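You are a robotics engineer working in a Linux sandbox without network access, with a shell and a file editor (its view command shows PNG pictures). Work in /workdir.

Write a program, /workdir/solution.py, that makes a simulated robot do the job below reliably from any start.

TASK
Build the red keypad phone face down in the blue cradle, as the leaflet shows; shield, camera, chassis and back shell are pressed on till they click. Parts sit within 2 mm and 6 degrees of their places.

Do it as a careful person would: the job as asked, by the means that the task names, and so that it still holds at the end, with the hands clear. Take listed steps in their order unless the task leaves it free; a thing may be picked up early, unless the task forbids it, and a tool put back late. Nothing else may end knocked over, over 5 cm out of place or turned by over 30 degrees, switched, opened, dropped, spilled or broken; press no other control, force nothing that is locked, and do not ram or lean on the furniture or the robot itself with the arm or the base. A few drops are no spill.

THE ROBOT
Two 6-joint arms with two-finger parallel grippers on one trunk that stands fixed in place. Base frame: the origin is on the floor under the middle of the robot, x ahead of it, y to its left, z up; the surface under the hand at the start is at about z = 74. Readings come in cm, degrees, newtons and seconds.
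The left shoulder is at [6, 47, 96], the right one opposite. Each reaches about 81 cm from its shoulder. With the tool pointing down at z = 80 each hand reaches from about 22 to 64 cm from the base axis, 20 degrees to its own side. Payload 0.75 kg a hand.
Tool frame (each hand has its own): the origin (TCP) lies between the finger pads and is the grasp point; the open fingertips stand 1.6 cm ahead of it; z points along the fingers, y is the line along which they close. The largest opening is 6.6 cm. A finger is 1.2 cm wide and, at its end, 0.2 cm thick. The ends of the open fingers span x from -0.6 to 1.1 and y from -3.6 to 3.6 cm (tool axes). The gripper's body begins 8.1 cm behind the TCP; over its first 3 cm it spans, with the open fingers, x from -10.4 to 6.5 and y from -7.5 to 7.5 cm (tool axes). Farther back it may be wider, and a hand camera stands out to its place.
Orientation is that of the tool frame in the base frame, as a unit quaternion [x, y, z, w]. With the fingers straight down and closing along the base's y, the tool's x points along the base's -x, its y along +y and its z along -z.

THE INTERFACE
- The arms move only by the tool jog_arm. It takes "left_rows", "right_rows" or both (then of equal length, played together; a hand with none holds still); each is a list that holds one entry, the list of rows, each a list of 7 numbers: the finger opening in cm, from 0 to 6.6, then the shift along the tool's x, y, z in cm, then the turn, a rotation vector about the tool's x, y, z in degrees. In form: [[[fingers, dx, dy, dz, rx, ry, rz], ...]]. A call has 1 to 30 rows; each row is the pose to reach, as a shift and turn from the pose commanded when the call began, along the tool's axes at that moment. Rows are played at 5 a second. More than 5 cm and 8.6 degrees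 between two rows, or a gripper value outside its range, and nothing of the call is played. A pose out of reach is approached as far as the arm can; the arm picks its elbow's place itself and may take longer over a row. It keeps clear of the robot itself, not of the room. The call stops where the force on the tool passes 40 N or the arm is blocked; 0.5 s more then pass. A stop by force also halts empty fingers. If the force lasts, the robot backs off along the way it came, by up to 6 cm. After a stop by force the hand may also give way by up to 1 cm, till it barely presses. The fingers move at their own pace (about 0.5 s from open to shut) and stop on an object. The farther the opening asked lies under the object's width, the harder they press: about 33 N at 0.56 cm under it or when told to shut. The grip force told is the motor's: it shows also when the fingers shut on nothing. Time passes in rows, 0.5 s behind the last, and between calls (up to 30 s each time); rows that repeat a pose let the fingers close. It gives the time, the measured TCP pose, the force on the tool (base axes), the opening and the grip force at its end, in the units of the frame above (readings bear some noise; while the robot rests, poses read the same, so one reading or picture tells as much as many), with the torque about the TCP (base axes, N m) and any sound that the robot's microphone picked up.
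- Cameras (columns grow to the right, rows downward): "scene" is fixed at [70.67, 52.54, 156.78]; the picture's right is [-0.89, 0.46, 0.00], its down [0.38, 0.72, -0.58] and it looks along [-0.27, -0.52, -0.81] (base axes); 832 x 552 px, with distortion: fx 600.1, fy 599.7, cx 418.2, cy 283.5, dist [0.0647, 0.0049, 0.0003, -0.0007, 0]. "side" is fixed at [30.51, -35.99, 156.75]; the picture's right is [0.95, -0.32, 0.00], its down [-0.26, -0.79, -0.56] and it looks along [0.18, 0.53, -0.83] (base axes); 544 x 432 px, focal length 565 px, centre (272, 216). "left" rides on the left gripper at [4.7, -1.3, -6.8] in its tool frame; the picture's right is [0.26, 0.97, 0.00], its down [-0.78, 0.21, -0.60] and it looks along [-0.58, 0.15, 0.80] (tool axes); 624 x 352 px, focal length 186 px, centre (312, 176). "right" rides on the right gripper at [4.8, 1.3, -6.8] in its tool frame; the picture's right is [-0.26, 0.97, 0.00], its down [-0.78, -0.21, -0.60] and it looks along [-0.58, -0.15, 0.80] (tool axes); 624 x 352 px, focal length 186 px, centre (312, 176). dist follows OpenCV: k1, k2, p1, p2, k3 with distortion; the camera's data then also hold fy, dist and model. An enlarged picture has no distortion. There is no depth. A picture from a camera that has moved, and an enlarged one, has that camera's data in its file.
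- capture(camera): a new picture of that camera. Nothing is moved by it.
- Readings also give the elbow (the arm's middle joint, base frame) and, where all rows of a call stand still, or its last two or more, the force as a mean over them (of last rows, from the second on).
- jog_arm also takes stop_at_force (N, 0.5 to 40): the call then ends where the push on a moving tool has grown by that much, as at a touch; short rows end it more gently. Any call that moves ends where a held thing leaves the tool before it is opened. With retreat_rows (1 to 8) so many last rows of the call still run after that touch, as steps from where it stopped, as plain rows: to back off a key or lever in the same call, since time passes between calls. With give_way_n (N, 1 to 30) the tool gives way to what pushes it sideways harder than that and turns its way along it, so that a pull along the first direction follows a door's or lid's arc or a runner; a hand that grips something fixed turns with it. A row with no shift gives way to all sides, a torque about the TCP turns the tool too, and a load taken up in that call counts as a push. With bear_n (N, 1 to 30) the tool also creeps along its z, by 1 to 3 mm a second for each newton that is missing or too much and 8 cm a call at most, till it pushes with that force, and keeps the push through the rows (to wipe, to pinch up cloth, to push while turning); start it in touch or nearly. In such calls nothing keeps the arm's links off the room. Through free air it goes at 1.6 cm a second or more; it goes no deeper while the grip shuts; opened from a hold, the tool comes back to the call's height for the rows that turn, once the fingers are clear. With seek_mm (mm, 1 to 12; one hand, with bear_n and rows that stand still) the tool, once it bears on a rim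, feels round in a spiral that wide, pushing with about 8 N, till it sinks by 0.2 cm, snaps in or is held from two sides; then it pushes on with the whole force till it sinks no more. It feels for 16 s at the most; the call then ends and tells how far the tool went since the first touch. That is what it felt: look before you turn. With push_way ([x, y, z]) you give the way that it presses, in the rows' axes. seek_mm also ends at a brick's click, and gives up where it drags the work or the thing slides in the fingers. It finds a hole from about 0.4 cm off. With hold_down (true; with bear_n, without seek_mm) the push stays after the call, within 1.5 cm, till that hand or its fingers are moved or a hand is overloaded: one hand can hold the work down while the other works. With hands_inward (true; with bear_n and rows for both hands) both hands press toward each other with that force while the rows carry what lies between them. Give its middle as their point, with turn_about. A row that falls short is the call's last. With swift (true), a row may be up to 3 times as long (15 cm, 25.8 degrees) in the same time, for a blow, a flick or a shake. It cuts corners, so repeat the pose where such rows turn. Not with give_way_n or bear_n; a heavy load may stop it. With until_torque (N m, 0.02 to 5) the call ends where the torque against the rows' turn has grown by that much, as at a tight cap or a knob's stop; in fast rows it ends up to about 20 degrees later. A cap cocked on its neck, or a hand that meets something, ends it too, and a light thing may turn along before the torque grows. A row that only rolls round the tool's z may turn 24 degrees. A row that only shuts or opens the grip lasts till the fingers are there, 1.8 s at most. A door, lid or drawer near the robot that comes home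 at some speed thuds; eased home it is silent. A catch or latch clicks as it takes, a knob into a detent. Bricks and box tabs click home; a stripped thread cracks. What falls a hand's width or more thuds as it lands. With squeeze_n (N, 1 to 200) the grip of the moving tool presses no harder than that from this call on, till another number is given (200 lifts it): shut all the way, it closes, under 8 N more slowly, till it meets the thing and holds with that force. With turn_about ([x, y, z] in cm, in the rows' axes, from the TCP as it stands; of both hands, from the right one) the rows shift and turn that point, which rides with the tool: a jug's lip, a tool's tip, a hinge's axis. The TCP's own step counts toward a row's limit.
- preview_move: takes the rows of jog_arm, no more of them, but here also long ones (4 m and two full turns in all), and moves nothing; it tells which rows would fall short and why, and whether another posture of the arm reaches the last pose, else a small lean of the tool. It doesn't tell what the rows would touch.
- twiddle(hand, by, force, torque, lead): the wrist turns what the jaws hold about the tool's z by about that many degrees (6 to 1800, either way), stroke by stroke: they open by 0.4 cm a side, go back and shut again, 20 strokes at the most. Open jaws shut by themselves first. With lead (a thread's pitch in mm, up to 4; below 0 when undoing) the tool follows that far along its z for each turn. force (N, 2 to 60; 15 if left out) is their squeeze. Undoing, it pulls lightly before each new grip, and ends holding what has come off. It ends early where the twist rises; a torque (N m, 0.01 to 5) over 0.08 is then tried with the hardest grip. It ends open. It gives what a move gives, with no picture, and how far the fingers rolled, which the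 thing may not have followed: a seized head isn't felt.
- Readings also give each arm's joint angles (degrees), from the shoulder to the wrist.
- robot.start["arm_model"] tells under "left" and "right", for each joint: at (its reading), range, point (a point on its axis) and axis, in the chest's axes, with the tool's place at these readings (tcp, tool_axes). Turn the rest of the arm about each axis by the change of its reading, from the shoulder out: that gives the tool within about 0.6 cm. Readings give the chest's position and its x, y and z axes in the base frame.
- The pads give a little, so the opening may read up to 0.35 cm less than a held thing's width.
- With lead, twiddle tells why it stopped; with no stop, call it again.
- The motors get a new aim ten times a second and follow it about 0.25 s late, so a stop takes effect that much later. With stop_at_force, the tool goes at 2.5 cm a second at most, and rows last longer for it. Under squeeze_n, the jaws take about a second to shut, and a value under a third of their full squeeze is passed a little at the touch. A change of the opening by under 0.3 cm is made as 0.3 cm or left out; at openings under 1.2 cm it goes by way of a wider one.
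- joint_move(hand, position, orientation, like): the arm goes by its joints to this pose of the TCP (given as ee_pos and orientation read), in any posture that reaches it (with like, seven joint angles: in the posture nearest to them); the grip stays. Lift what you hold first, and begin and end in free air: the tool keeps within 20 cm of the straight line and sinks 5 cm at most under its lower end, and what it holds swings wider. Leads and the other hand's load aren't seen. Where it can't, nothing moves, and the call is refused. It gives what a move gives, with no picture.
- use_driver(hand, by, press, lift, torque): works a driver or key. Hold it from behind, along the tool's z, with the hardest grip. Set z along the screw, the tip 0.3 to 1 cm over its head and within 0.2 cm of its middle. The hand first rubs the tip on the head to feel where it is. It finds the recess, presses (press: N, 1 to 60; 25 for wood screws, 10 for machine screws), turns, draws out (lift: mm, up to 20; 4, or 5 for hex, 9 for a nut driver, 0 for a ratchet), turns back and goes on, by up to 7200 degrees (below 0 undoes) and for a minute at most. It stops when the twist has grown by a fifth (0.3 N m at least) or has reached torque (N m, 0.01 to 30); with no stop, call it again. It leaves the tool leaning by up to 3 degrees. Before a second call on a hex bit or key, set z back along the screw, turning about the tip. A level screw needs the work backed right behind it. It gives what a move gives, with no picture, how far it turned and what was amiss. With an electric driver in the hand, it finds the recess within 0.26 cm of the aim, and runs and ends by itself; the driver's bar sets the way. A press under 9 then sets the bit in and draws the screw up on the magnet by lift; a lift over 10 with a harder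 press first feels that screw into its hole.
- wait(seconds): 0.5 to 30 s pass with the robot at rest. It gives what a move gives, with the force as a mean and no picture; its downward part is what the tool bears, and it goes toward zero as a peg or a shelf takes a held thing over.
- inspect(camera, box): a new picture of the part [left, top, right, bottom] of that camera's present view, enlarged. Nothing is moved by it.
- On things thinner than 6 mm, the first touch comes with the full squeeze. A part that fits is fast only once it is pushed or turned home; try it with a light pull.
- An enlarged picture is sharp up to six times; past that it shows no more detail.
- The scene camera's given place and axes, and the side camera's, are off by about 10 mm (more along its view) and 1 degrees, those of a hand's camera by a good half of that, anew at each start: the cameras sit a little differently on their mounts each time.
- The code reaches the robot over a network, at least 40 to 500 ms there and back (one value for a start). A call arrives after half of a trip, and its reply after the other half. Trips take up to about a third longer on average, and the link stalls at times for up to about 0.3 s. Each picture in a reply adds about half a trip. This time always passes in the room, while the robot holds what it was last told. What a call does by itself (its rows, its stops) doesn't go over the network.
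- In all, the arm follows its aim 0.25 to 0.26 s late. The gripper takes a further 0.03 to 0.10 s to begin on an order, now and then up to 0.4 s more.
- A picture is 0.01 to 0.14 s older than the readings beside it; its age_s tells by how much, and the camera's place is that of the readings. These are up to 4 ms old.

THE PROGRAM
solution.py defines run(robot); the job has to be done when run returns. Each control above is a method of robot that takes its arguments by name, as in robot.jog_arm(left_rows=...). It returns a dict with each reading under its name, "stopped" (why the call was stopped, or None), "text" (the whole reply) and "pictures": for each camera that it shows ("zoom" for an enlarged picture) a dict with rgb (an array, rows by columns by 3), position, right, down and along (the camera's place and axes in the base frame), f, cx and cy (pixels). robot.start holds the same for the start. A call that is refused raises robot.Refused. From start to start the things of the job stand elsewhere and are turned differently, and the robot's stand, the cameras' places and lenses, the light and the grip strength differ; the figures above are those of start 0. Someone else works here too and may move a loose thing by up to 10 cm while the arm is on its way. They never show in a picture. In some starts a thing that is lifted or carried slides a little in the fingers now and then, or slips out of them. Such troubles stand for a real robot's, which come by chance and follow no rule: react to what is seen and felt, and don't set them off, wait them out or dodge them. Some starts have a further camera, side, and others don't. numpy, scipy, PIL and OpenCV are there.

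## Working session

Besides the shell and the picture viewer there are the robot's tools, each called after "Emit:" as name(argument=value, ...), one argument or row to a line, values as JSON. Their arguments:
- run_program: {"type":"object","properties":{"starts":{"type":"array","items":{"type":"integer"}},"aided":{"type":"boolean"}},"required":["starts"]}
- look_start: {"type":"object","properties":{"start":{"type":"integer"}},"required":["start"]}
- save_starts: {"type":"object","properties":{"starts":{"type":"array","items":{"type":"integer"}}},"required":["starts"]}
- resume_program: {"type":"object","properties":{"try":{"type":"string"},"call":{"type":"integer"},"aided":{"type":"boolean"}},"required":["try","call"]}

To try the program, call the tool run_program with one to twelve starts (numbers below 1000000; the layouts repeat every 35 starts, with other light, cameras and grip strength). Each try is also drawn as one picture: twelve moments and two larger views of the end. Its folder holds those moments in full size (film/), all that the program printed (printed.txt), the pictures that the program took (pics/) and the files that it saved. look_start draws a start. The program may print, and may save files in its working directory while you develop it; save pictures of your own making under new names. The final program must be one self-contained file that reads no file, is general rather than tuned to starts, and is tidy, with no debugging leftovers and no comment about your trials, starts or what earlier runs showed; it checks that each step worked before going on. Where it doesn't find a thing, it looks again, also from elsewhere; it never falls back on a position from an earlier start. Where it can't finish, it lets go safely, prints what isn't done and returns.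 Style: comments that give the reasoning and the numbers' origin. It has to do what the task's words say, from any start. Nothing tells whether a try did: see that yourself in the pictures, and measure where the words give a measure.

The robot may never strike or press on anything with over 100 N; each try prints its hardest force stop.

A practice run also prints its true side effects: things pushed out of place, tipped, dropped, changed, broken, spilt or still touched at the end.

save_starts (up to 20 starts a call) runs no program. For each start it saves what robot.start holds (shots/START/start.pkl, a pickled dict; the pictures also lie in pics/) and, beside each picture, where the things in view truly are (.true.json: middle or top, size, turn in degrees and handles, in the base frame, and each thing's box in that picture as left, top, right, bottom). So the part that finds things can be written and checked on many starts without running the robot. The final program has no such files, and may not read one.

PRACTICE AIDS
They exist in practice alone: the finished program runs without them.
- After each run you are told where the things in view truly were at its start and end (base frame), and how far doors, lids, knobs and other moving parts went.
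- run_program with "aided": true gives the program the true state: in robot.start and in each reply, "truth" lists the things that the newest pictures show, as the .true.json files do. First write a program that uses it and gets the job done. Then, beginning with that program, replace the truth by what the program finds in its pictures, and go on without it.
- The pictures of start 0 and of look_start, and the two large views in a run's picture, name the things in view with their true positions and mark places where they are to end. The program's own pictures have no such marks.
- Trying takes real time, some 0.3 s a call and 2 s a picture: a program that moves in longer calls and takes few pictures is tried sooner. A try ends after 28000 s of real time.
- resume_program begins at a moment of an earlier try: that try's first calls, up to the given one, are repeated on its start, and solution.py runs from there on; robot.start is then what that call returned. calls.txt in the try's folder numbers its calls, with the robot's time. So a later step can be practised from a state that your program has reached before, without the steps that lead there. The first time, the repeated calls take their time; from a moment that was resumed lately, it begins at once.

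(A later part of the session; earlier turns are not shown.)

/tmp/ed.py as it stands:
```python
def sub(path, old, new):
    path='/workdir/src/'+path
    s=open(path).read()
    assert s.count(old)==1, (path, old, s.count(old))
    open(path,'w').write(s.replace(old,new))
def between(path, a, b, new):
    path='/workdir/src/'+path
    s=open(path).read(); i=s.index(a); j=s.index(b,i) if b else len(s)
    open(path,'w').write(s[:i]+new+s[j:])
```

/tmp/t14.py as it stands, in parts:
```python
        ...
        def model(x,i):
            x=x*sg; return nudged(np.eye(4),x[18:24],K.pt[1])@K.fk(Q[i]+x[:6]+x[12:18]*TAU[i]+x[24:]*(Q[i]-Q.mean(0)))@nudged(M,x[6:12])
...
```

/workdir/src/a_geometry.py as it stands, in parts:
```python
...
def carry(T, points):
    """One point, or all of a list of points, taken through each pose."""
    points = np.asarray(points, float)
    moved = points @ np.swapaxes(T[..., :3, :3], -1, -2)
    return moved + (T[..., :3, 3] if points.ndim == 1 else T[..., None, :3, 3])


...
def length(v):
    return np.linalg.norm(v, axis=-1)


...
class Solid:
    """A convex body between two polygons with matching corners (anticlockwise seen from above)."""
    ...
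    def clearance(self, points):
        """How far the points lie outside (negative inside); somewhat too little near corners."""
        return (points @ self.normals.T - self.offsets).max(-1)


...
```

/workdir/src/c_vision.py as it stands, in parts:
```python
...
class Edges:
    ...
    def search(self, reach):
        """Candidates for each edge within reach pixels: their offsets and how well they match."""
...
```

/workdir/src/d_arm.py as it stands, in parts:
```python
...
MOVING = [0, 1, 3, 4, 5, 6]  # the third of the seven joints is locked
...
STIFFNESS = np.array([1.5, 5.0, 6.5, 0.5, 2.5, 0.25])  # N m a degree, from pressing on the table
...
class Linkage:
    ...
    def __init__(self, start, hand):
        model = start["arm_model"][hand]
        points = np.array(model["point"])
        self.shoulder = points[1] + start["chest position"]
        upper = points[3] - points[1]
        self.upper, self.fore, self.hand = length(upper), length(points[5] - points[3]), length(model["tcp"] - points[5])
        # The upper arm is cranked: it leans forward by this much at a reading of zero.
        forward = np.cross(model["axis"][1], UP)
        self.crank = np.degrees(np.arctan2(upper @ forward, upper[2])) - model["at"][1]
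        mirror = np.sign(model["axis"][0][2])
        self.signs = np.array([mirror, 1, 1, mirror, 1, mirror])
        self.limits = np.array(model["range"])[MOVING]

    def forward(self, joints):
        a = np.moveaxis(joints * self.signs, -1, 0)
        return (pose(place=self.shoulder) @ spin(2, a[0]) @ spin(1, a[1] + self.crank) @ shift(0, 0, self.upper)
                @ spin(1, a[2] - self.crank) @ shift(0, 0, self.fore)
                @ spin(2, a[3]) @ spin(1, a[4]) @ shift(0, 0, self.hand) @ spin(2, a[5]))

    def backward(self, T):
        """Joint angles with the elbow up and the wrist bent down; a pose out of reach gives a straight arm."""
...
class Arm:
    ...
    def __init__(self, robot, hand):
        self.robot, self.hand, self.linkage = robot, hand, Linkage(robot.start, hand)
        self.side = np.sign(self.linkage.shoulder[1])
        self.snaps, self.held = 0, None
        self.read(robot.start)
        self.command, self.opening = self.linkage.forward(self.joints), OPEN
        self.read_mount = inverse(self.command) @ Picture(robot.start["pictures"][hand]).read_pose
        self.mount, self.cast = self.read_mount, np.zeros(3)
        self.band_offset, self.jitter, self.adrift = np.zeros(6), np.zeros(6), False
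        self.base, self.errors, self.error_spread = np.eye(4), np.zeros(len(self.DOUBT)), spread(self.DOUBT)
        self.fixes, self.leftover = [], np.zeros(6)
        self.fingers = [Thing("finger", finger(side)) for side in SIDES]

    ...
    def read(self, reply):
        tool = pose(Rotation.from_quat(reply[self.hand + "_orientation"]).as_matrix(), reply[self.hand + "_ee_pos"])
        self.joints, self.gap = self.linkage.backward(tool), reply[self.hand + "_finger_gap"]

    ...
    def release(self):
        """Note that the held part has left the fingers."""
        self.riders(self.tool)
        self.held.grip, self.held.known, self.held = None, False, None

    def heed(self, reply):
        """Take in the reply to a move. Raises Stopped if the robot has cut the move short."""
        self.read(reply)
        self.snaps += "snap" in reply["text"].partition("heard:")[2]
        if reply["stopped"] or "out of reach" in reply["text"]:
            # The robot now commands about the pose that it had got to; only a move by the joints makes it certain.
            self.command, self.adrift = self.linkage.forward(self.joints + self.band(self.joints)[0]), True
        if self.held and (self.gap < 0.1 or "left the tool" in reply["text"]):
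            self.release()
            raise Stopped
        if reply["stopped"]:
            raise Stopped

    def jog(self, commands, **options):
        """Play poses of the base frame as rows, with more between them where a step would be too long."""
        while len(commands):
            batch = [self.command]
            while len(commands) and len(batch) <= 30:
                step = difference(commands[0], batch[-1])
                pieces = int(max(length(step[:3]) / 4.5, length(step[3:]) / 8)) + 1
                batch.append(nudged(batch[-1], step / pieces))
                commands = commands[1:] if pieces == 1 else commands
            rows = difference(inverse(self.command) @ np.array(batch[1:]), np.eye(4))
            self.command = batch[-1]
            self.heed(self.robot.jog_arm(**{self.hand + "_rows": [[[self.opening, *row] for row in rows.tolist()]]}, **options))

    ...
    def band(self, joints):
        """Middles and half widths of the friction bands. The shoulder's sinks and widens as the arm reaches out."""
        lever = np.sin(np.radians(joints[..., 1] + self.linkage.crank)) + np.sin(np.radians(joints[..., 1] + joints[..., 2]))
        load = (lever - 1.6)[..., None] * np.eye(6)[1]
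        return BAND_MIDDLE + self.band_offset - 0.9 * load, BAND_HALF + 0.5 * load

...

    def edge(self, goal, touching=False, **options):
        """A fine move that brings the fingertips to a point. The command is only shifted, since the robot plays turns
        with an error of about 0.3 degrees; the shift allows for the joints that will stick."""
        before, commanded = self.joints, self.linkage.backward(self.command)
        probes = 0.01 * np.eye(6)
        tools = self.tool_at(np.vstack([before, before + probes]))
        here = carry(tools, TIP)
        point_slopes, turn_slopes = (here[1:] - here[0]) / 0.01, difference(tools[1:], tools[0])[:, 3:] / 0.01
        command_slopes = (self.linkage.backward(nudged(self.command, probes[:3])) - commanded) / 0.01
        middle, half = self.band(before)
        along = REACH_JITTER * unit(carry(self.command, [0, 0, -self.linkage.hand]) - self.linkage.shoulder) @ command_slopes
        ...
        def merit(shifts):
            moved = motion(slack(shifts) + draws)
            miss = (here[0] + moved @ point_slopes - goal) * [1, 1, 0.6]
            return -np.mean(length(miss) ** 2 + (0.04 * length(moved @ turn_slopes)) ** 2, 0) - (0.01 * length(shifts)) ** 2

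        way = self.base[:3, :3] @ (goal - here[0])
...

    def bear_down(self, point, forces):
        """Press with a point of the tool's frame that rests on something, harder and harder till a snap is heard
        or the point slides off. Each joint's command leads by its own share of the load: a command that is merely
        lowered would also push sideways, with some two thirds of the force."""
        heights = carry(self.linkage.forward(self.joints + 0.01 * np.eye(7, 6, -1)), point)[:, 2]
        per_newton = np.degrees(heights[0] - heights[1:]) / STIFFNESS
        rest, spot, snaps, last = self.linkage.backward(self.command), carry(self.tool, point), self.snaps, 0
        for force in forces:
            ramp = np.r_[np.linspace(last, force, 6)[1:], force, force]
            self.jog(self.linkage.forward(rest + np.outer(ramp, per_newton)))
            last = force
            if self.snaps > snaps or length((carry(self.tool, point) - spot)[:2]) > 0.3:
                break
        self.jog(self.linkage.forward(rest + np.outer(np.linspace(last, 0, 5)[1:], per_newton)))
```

```bash
cd /workdir; cat src/a_geometry.py | sed -n 1,213p
```

```text
from contextlib import suppress

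import cv2
import numpy as np
from scipy.spatial import ConvexHull
from scipy.spatial.transform import Rotation

# ---------------------------------------------------------------- geometry
# Lengths are in cm and angles in degrees. Poses are 4 x 4 matrices; most helpers also take stacks of them.

UP = np.array([0.0, 0.0, 1.0])
DICE = np.random.default_rng(0)


class Trouble(Exception):
    """A step can't be done; the text says why."""


class Stopped(Exception):
    """A step has been cut short: the hand has met something, or a part has slipped in it."""


def pose(axes=np.eye(3), place=(0, 0, 0)):
    T = np.zeros(np.broadcast_shapes(np.shape(axes)[:-2], np.shape(place)[:-1]) + (4, 4))
    T[..., :3, :3], T[..., :3, 3], T[..., 3, 3] = axes, place, 1
    return T


def vector(x, y, z):
    return np.stack(np.broadcast_arrays(x, y, z), -1).astype(float)


def shift(x, y, z):
    return pose(place=vector(x, y, z))


def spin(axis, degrees):
    """A turn about the x, y or z axis (0, 1, 2)."""
    T = pose(place=np.zeros(np.shape(degrees) + (3,)))
    i, j = (axis + 1) % 3, (axis + 2) % 3
    T[..., i, i] = T[..., j, j] = np.cos(np.radians(degrees))
    T[..., j, i] = np.sin(np.radians(degrees))
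    T[..., i, j] = -T[..., j, i]
    return T


def inverse(T):
    back = np.swapaxes(T[..., :3, :3], -1, -2)
    return pose(back, -np.einsum("...ij,...j->...i", back, T[..., :3, 3]))


def carry(T, points):
    """One point, or all of a list of points, taken through each pose."""
    points = np.asarray(points, float)
    moved = points @ np.swapaxes(T[..., :3, :3], -1, -2)
    return moved + (T[..., :3, 3] if points.ndim == 1 else T[..., None, :3, 3])


def turn(vectors):
    """The rotation matrices of rotation vectors."""
    vectors = np.asarray(vectors, float)
    return Rotation.from_rotvec(vectors.reshape(-1, 3), degrees=True).as_matrix().reshape(vectors.shape + (3,))


def turn_vector(R):
    return Rotation.from_matrix(R.reshape(-1, 3, 3)).as_rotvec(degrees=True).reshape(R.shape[:-1])


def nudged(T, step, about=None):
    """T shifted by step[:3] and turned by step[3:] about a point (its origin if none), in outer axes."""
    step = np.asarray(step, float)
    about = T[..., :3, 3] if about is None else about
    R = turn(step[..., 3:])
    return pose(R @ T[..., :3, :3], about + np.einsum("...ij,...j->...i", R, T[..., :3, 3] - about) + step[..., :3])


def difference(T, base):
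    """The step that nudges base into T."""
    turning = turn_vector(T[..., :3, :3] @ np.swapaxes(base[..., :3, :3], -1, -2))
    return np.concatenate([T[..., :3, 3] - base[..., :3, 3], turning], -1)


def spread(*deviations):
    """The covariance of independent errors."""
    return np.diag(np.square(np.hstack(deviations).astype(float)))


def lattice(*axes):
    """All combinations of the values, one to a row."""
    return np.stack(np.meshgrid(*axes, indexing="ij"), -1).reshape(-1, len(axes))


def climb(score, middle, covariance, rounds=6, draws=300):
    """Find a high point of score by drawing candidates and narrowing down on the best tenth each round."""
    for _ in range(rounds):
        trials = DICE.multivariate_normal(middle, covariance, draws, method="eigh")
        trials[0] = middle
        values = score(trials)
        best = np.argsort(-values)[:draws // 10]
        middle = trials[best[:draws // 30]].mean(0)
        covariance = 0.1 * covariance + np.cov(trials[best].T)
    return trials[best[0]], values[best[0]]


def length(v):
    return np.linalg.norm(v, axis=-1)


def unit(v):
    v = np.asarray(v, float)
    return v / np.maximum(length(v), 1e-12)[..., None]


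def angle(a, b):
    return np.degrees(np.arccos(np.clip(np.sum(unit(a) * unit(b), -1), -1, 1)))


def heading(T):
    return np.degrees(np.arctan2(T[..., 1, 0] - T[..., 0, 1], T[..., 0, 0] + T[..., 1, 1]))


def tilt(T):
    return angle(T[..., :3, 2], UP)


def wrapped(degrees, period=360):
    return (degrees + period / 2) % period - period / 2


class Solid:
    """A convex body between two polygons with matching corners (anticlockwise seen from above)."""

    def __init__(self, low, high, paint, flat=False, trust=1.0):
        low, high = np.asarray(low, float), np.asarray(high, float)
        n = len(low)
        self.paint, self.flat, self.trust = paint, flat, trust
        self.corners = np.vstack([low, high])
        self.middle = self.corners.mean(0)
        self.radius = length(self.corners - self.middle).max()
        ring = np.arange(n)
        after, before = (ring + 1) % n, (ring - 1) % n
        sides = unit(np.cross(high[after] - low, high - low[after]))
        ends = [unit(np.cross(p - p.mean(0), p[after] - p.mean(0)).sum(0)) for p in (low, high)]
        self.normals = np.vstack([sides, *ends])
        spots = np.vstack([(low + high[after]) / 2, low.mean(0), high.mean(0)])
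        self.normals *= np.sign(np.sum(self.normals * (spots - self.middle), 1))[:, None]
        self.offsets = (self.corners @ self.normals.T).max(0)
        # An edge is two corners and its two faces; a flat marking has only its upper outline.
        self.edges = np.c_[ring + n, after + n, ring, np.full(n, n + 1)]
        if not flat:
            self.edges = np.vstack([self.edges, np.c_[ring, after, ring, np.full(n, n)],
                                    np.c_[ring, ring + n, ring, before]])

    def pierce(self, origin, rays):
        """For rays from one point: how far each goes till it enters (inf if it misses), and through which face."""
        rate = rays @ self.normals.T
        with np.errstate(divide="ignore", invalid="ignore"):
            reach = (self.offsets - self.normals @ origin) / rate
        entries = np.where(rate < 0, reach, -np.inf)
        face = entries.argmax(1)
        entry = entries[np.arange(len(rays)), face]
        leave = np.where(rate >= 0, reach, np.inf).min(1)
        return np.where((entry < leave) & (entry > 0), entry, np.inf), face

    def clearance(self, points):
        """How far the points lie outside (negative inside); somewhat too little near corners."""
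        return (points @ self.normals.T - self.offsets).max(-1)


def oblong(x, y, long, wide, corner=0.0):
    """The outline of a rectangle with its middle at x, y and, if wanted, round corners."""
    outline = []
    for k, (sx, sy) in enumerate(((1, 1), (-1, 1), (-1, -1), (1, -1))):
        for a in np.radians(90 * k + (np.linspace(0, 90, 6) if corner else np.zeros(1))):
            outline.append([x + sx * (long / 2 - corner) + corner * np.cos(a),
                            y + sy * (wide / 2 - corner) + corner * np.sin(a)])
    return np.array(outline)


def circle(x, y, across):
    a = np.arange(20) * np.pi / 10
    # Corners 0.8 % beyond the circle put the polygon's sides on it on average.
    return np.c_[x + across * 0.504 * np.cos(a), y + across * 0.504 * np.sin(a)]


def prism(outline, bottom, top, paint, upper=None, **more):
    upper = outline if upper is None else upper
    return Solid(np.c_[outline, np.full(len(outline), bottom)], np.c_[upper, np.full(len(upper), top)], paint, **more)


def marking(outline, height, paint, **more):
    return prism(outline, height, height + 0.003, paint, flat=True, **more)


class Thing:
    """Solids that move together; pose is in the frame of the scene, which is the cradle's."""

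    def __init__(self, name, solids, at=None):
        self.name, self.solids = name, solids
        self.pose = np.eye(4) if at is None else at
        self.corners = np.vstack([s.corners for s in solids])
        self.low, self.high = self.corners.min(0), self.corners.max(0)
        self.middle, self.size = (self.low + self.high) / 2, self.high - self.low
        self.middles = np.array([s.middle for s in solids])
        self.radii = np.array([s.radius for s in solids])
        self.ends = np.vstack([s.corners[s.edges[:, :2]] for s in solids])
        self.edge_normals = np.vstack([s.normals[s.edges[:, 2:]] for s in solids])
        self.edge_solid = np.concatenate([np.full(len(s.edges), k) for k, s in enumerate(solids)])
        # Facets of a round wall meet at 18 degrees: such edges show only as the outline.
        self.smooth = np.sum(self.edge_normals[:, 0] * self.edge_normals[:, 1], 1) > 0.9

    def centre(self):
        return carry(self.pose, self.middle)
```

```bash
cd /workdir; cat src/c_vision.py
```

```text
from a_geometry import *
from b_models import *

# ------------------------------------------------------------------ vision


def tones(rgb):
    """Log colours as (brightness, two tints). Exposure and colour cast only add a constant to them,
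    and shade changes mainly the first; the tints, which are steadier, count 2.5 times."""
    mix = np.array([[1 / 3, 1 / 3, 1 / 3], [1.25, 0, -1.25], [-0.72, 1.44, -0.72]], np.float32)
    return np.log(np.asarray(rgb, np.float32) + 12) @ mix.T


PAINT_NAMES = list(PAINTS)
PAINT_TONES = tones([PAINTS[name][0] for name in PAINT_NAMES])
PAINT_SLACK = np.array([(*PAINTS[name][1:], 0.13)[:2] for name in PAINT_NAMES])


def shaded(paints, upward):
    """Expected tones of painted faces: the light comes from above, so walls look about 0.65 as bright."""
    expected = PAINT_TONES[paints]
    expected[..., 0] += 0.42 * (np.clip(upward, -0.5, 1) - 1)
    return expected


class Picture:
    def __init__(self, shot, whole=True):
        self.rgb, self.whole = shot["rgb"], whole
        self.f, self.centre = shot["f"], np.array([shot["cx"], shot["cy"]]) - 0.5
        self.size = np.array(self.rgb.shape[1::-1])
        axes = Rotation.from_matrix(np.c_[shot["right"], shot["down"], shot["along"]]).as_matrix()
        self.read_pose = pose(axes, shot["position"])
        self.soft = cv2.GaussianBlur(self.rgb.astype(np.float32), (0, 0), 0.7)

    def pixels(self, points):
        """Where points, given in the camera's frame, show."""
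        return self.centre + self.f * points[..., :2] / np.maximum(points[..., 2:], 1e-3)

    def rays(self, pixels):
        return np.c_[(pixels - self.centre) / self.f, np.ones(len(pixels))]

    def inside(self, pixels, border=0):
        return np.all((pixels >= border) & (pixels <= self.size - 1 - border), -1)

    def colours(self, pixels):
        pixels = pixels.astype(np.float32)
        if not pixels.size:
            return np.zeros(pixels.shape[:-1] + (3,), np.float32)
        return cv2.remap(self.soft, pixels[..., 0], pixels[..., 1], cv2.INTER_LINEAR, borderMode=cv2.BORDER_REPLICATE)


class Hits:
    """What rays from the camera meet first: depth, thing, solid, paint and the face's normal."""

    def __init__(self, things, camera, rays):
        n = len(rays)
        self.depth, self.normal = np.full(n, np.inf), np.tile(UP, (n, 1))
        self.thing, self.solid = np.full(n, -1), np.full(n, -1)
        self.paint = np.full(n, PAINT_NAMES.index("table"))
        directions = unit(rays)
        for k, thing in enumerate(things):
            view = inverse(thing.pose) @ camera
            eye, R = view[:3, 3], view[:3, :3]
            middles = (thing.middles - eye) @ R
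            # A ray can only hit a solid whose bounding sphere it meets.
            near = (directions @ middles.T) ** 2 >= np.sum(middles ** 2, 1) - thing.radii ** 2
            for j in np.flatnonzero(near.any(0)):
                solid, which = thing.solids[j], np.flatnonzero(near[:, j])
                depth, face = solid.pierce(eye, rays[which] @ R.T)
                first = depth < self.depth[which]
                which = which[first]
                self.depth[which], self.thing[which], self.solid[which] = depth[first], k, j
                self.paint[which] = PAINT_NAMES.index(solid.paint)
                self.normal[which] = solid.normals[face[first]] @ thing.pose[:3, :3].T
        self.tones = shaded(self.paint, self.normal[:, 2])


class Edges:
    """Points on the edges that a picture should show, each with the colour step expected across it."""

    def __init__(self, picture, camera, things, used, spacing=6.0, most=500):
        self.picture = picture
        found = [self._spread(things[k], k, camera, spacing, most) for k in used]
        self.thing, self.edge, self.solid, self.along, self.point, self.way = map(np.concatenate, zip(*found))
        self.project(camera, things)
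        n = len(self.thing)
        sides = np.vstack([self.pixel + side * self.across for side in (-1.3, 1.3, -3.0, 3.0)])
        hits = Hits(things, camera, picture.rays(sides))
        depth, tone = hits.depth.reshape(4, n), hits.tones.reshape(4, n, 3)
        own = ((hits.thing.reshape(4, n) == self.thing) & (hits.solid.reshape(4, n) == self.solid))[:2]
        margin = 0.05 + 6 * self.seen[:, 2] / picture.f
        in_view = own.any(0) & (depth[:2].min(0) > self.seen[:, 2] - margin)
        self.step = tone[1] - tone[0]
        self.slack = PAINT_SLACK[hits.paint, 0].reshape(4, n)[:2].max(0)
        # Next to another edge the step is smeared: there it counts less.
        crowded = length(tone[2] - tone[0]) + length(tone[3] - tone[1])
        trust = np.array([things[k].solids[j].trust for k, j in zip(self.thing, self.solid)])
        self.weight = trust * np.clip(length(self.step), 0, 1) * np.where(crowded > 0.5 * length(self.step), 0.3, 1)
        self.keep(in_view & (length(self.step) > 0.2) & (trust > 0))

    def _spread(self, thing, k, camera, spacing, most):
        picture, view = self.picture, inverse(camera) @ thing.pose
        ends = carry(view, thing.ends)
        facing = np.einsum("efi,ei->ef", thing.edge_normals @ view[:3, :3].T, ends[:, 0]) < 0
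        shown = np.where(thing.smooth, facing[:, 0] != facing[:, 1], facing.any(1))
        # Cut each edge to the picture's four borders.
        lo, hi = (4 - picture.centre) / picture.f, (picture.size - 5 - picture.centre) / picture.f
        inward = ends @ np.array([[1, 0, -lo[0]], [-1, 0, hi[0]], [0, 1, -lo[1]], [0, -1, hi[1]]]).T
        a, b = inward[:, 0], inward[:, 1]
        cut = a / np.where(a == b, 1e-9, a - b)
        first, last = np.where(a < 0, cut, 0).max(1), np.where(b < 0, cut, 1).min(1)
        shown &= (first < last) & ~((a < 0) & (b < 0)).any(1)
        span = ends[:, 1] - ends[:, 0]
        pixels = length(picture.pixels(ends[:, 0] + last[:, None] * span)
                        - picture.pixels(ends[:, 0] + first[:, None] * span)) * shown
        total = np.cumsum(pixels)
        # Small things get closer points, so that their short edges have some.
        spacing = max(min(spacing, max(total[-1] / 120, 2.0)), total[-1] / most)
        marks = np.arange(spacing / 2, total[-1], spacing)
        edge = np.searchsorted(total, marks)
        along = last[edge] - (last - first)[edge] * (total[edge] - marks) / pixels[edge]
        way = thing.ends[edge, 1] - thing.ends[edge, 0]
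        return np.full(len(edge), k), edge, thing.edge_solid[edge], along, \
            thing.ends[edge, 0] + along[:, None] * way, unit(way)

    def keep(self, which):
        for name, value in vars(self).items():
            if isinstance(value, np.ndarray):
                setattr(self, name, value[which])

    def project(self, camera, things):
        poses = np.array([thing.pose for thing in things])[self.thing]
        self.world = np.einsum("nij,nj->ni", poses[:, :3, :3], self.point) + poses[:, :3, 3]
        self.seen = carry(inverse(camera), self.world)
        self.pixel = self.picture.pixels(self.seen)
        way = np.einsum("nij,nj->ni", poses[:, :3, :3], self.way) @ camera[:3, :3]
        tangent = unit(self.picture.pixels(self.seen + 0.01 * way) - self.pixel)
        self.across = np.c_[tangent[:, 1], -tangent[:, 0]]
        # Pixels that the edge moves across itself for 1 cm of the point's motion along each scene axis.
        depth = self.seen[:, 2:]
        gain = np.c_[self.across, -np.sum(self.across * self.seen[:, :2], 1, keepdims=True) / depth]
        self.gain = (gain * self.picture.f / depth) @ camera[:3, :3].T

    def leverage(self, about):
        """Pixels across for a nudge (cm and degrees) of the points about a place."""
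        return np.c_[self.gain, np.cross(self.world - about, self.gain) * np.pi / 180]

    def likeness(self, step):
        """1 where a colour step is the expected one, 0 where it is absent or another one."""
        expected = np.broadcast_to(self.step[:, None], step.shape).copy()
        slack = self.slack[:, None]
        expected[..., 0] = np.clip(step[..., 0], expected[..., 0] - slack, expected[..., 0] + slack)
        power = np.maximum(np.sum(expected ** 2, -1), 0.04)
        share = np.sum(step * expected, -1) / power
        aside = np.sum((step - share[..., None] * expected) ** 2, -1) / power
        return np.clip(1.8 * share, 0, 1) * np.clip(2.6 - share, 0.15, 1) * np.exp(-3 * aside)

    def search(self, reach):
        """Candidates for each edge within reach pixels: their offsets and how well they match."""
        offsets = np.arange(-reach - 2, reach + 3)
        line = self.pixel[:, None] + offsets[:, None] * self.across[:, None]
        tangent = np.c_[-self.across[:, 1], self.across[:, 0]][:, None]
        colour = sum(self.picture.colours(line + t * tangent) for t in (-1.2, 0, 1.2)) / 3
        tone = tones(colour)
        match = self.likeness(tone[:, 4:] - tone[:, :-4])
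        slope = length(colour[:, 2:] - colour[:, :-2])
        before, here, after = slope[:, :-2], slope[:, 1:-1], slope[:, 2:]
        peak = (here >= before) & (here > after) & self.picture.inside(line[:, 2:-2], 2)
        fine = np.clip((after - before) / (2 * np.maximum(2 * here - before - after, 1e-3)), -0.5, 0.5)
        match = match * peak * np.clip(here / 8, 0, 1)
        best = np.argsort(-match, 1)[:, :4]
        return np.take_along_axis(offsets[2:-2] + fine, best, 1), np.take_along_axis(match, best, 1)
```

```bash
cd /workdir; cat > /tmp/hs.py <<'EOF'
import glob,re,numpy as np
order='housing display keypad earpiece microphone board shield camera buzzer chassis loudspeaker lamp battery shell'.split()
for f in sorted(glob.glob('/workdir/runs/03[126]*/log.txt')):
    cur=-1; low=[]
    for l in open(f,errors='ignore'):
        if '=====' in l: cur=order.index(l.split()[-1])
        if 'fit#' in l:
            for n,k in (('housi',0),('board',5),('chass',9)):
                m=re.search(n+r'(\d\.\d+)',l)
                if m and cur>k and float(m[1])<0.45 and not(n=='board' and cur>8): low.append(f"{n[0]}{m[1][1:]}@{order[cur][:4]}#{re.search(r'fit#(\d+)',l)[1]}")
    print(f.split('/')[-2],len(low),' '.join(low[:12]))
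EOF
python3 /tmp/hs.py
```

```text
031_start16 0 
032_start1 2 b.20@buzz#233 b.21@buzz#234
032_start14 0 
032_start18 0 
032_start20 201 h.07@keyp#123 h.08@keyp#124 h.10@keyp#125 h.11@keyp#131 h.11@keyp#132 h.05@keyp#133 h.05@keyp#134 h.12@keyp#135 h.14@keyp#138 h.13@keyp#139 h.08@keyp#141 h.16@keyp#142
032_start21 0 
032_start25 0 
032_start32 0 
032_start33 65 b.26@came#302 b.26@came#303 b.31@came#304 b.40@came#305 b.20@came#308 b.20@came#309 b.21@came#310 b.20@came#311 b.20@came#312 b.21@came#313 b.19@came#314 h.43@came#315
032_start6 0 
032_start8 1 h.42@shel#308
036_start38 0 
036_start40 0 
036_start50 2 h.42@earp#117 h.40@earp#118
036_start54 0 
036_start55 0 
036_start57 0 
036_start59 0 
036_start62 18 b.38@came#181 b.30@came#182 b.20@came#195 b.21@came#196 b.19@came#197 b.19@came#198 b.19@came#199 b.21@came#200 b.21@came#201 b.20@came#202 b.18@came#203 b.26@came#207
036_start63 0 
036_start64 4 c.31@shel#305 c.31@shel#306 c.05@shel#307 c.07@shel#308
036_start65 1 h.43@lamp#300
036_start69 3 h.23@lamp#265 h.40@lamp#268 h.29@lamp#269
```

```bash
cd /workdir; cat src/ed.py; ./py - <<'EOF'
from ed import *
# ---------------- arm
sub('d_arm.py','''        self.snaps, self.held = 0, None
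''','''        self.snaps, self.held, self.other = 0, None, None
''')
between('d_arm.py','    def heed(self, reply):','    def jog(self, commands','''    def heed(self, reply):
        """Take in the reply to a move. Raises Stopped if the robot has cut the move short."""
        self.read(reply)
        # A push fit snaps as it goes home and pops if it comes out again.
        sounds = reply["text"].partition("heard:")[2].partition("\\n")[0]
        self.snaps += sounds.count("snap") - sounds.count("pop")
        short = "out of reach" in reply["text"]
        self.adrift |= short
        # After a stop the robot commands both arms to about where they are; only a move by the joints makes it certain.
        for arm in (self, self.other) if reply["stopped"] else ():
            arm.read(reply)
            arm.command, arm.adrift = arm.linkage.forward(arm.joints + arm.band(arm.joints)[0]), True
        if self.held and (self.gap < 0.1 or "left the tool" in reply["text"]):
            self.release()
            raise Stopped
        if reply["stopped"] or short:
            raise Stopped

''')
sub('d_arm.py','''    def edge(self, goal, touching=False, **options):
        """A fine move that brings the fingertips to a point. The command is only shifted, since the robot plays turns
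        with an error of about 0.3 degrees; the shift allows for the joints that will stick."""''',
'''    def edge(self, goal, touching=False, upright=0.6, **options):
        """A fine move that brings the fingertips to a point; upright is the weight of a miss in height. The command is
        only shifted, since the robot plays turns with an error of about 0.3 degrees. The shift allows for the joints
        that will stick, and keeps the shoulder's command off its limit."""''')
sub('d_arm.py','''            miss = (here[0] + moved @ point_slopes - goal) * [1, 1, 0.6]
            return -np.mean(length(miss) ** 2 + (0.04 * length(moved @ turn_slopes)) ** 2, 0) - (0.01 * length(shifts)) ** 2
''','''            miss = (here[0] + moved @ point_slopes - goal) * [1, 1, upright]
            beyond = np.maximum(commanded[1] + shifts @ command_slopes[:, 1] - self.linkage.farthest, 0)
            return -np.mean(length(miss) ** 2 + (0.04 * length(moved @ turn_slopes)) ** 2, 0) - (0.01 * length(shifts)) ** 2 - beyond ** 2
''')
sub('d_arm.py','''        self.limits = np.array(model["range"])[MOVING]
''','''        self.limits = np.array(model["range"])[MOVING]
        self.farthest = self.limits[1, 1] - 0.3  # the shoulder's forward limit is what ends the reach
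''')
between('d_arm.py','    def bear_down(self','@@END@@' ,'') if False else None
s=open('/workdir/src/d_arm.py').read()
s=s[:s.index('    def bear_down(self')]+'''    def bear_down(self, point, forces, snaps):
        """Press with a point of the tool's frame that rests on something, harder and harder till so many snaps are
        heard or the point slides off. Each joint's command leads by its own share of the load: a command that is
        merely lowered would also push sideways, with some two thirds of the force."""
        heights = carry(self.linkage.forward(self.joints + 0.01 * np.eye(7, 6, -1)), point)[:, 2]
        per_newton = np.degrees(heights[0] - heights[1:]) / STIFFNESS
        rest, spot, wanted, last = self.linkage.backward(self.command), carry(self.tool, point), self.snaps + snaps, 0
        for force in np.minimum(forces, (self.linkage.farthest - rest[1]) / per_newton[1]):
            ramp = np.r_[np.linspace(last, force, 6)[1:], force, force]
            self.jog(self.linkage.forward(rest + np.outer(ramp, per_newton)))
            last = force
            if self.snaps >= wanted or length((carry(self.tool, point) - spot)[:2]) > 0.3:
                break
        self.jog(self.linkage.forward(rest + np.outer(np.linspace(last, 0, 5)[1:], per_newton)))
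'''
open('/workdir/src/d_arm.py','w').write(s)
# ---------------- geometry
sub('a_geometry.py','''    def clearance(self, points):
        """How far the points lie outside (negative inside); somewhat too little near corners."""
        return (points @ self.normals.T - self.offsets).max(-1)
''','''    def moved(self, T):
        return Solid(*np.split(carry(T, self.corners), 2), self.paint, self.flat, self.trust)
''')
EOF
grep -n "clearance" src/[a-h]_*.py
```

```text
def sub(path, old, new):
    path='/workdir/src/'+path
    s=open(path).read()
    assert s.count(old)==1, (path, old, s.count(old))
    open(path,'w').write(s.replace(old,new))
def between(path, a, b, new):
    path='/workdir/src/'+path
    s=open(path).read(); i=s.index(a); j=s.index(b,i) if b else len(s)
    open(path,'w').write(s[:i]+new+s[j:])
```

```bash
cd /workdir; wc -l src/[a-h]_*.py
```

```text
   212 src/a_geometry.py
   186 src/b_models.py
   172 src/c_vision.py
   312 src/d_arm.py
   154 src/e_space.py
   376 src/f_scene.py
   259 src/g_plan.py
   368 src/h_job.py
  2039 total
```

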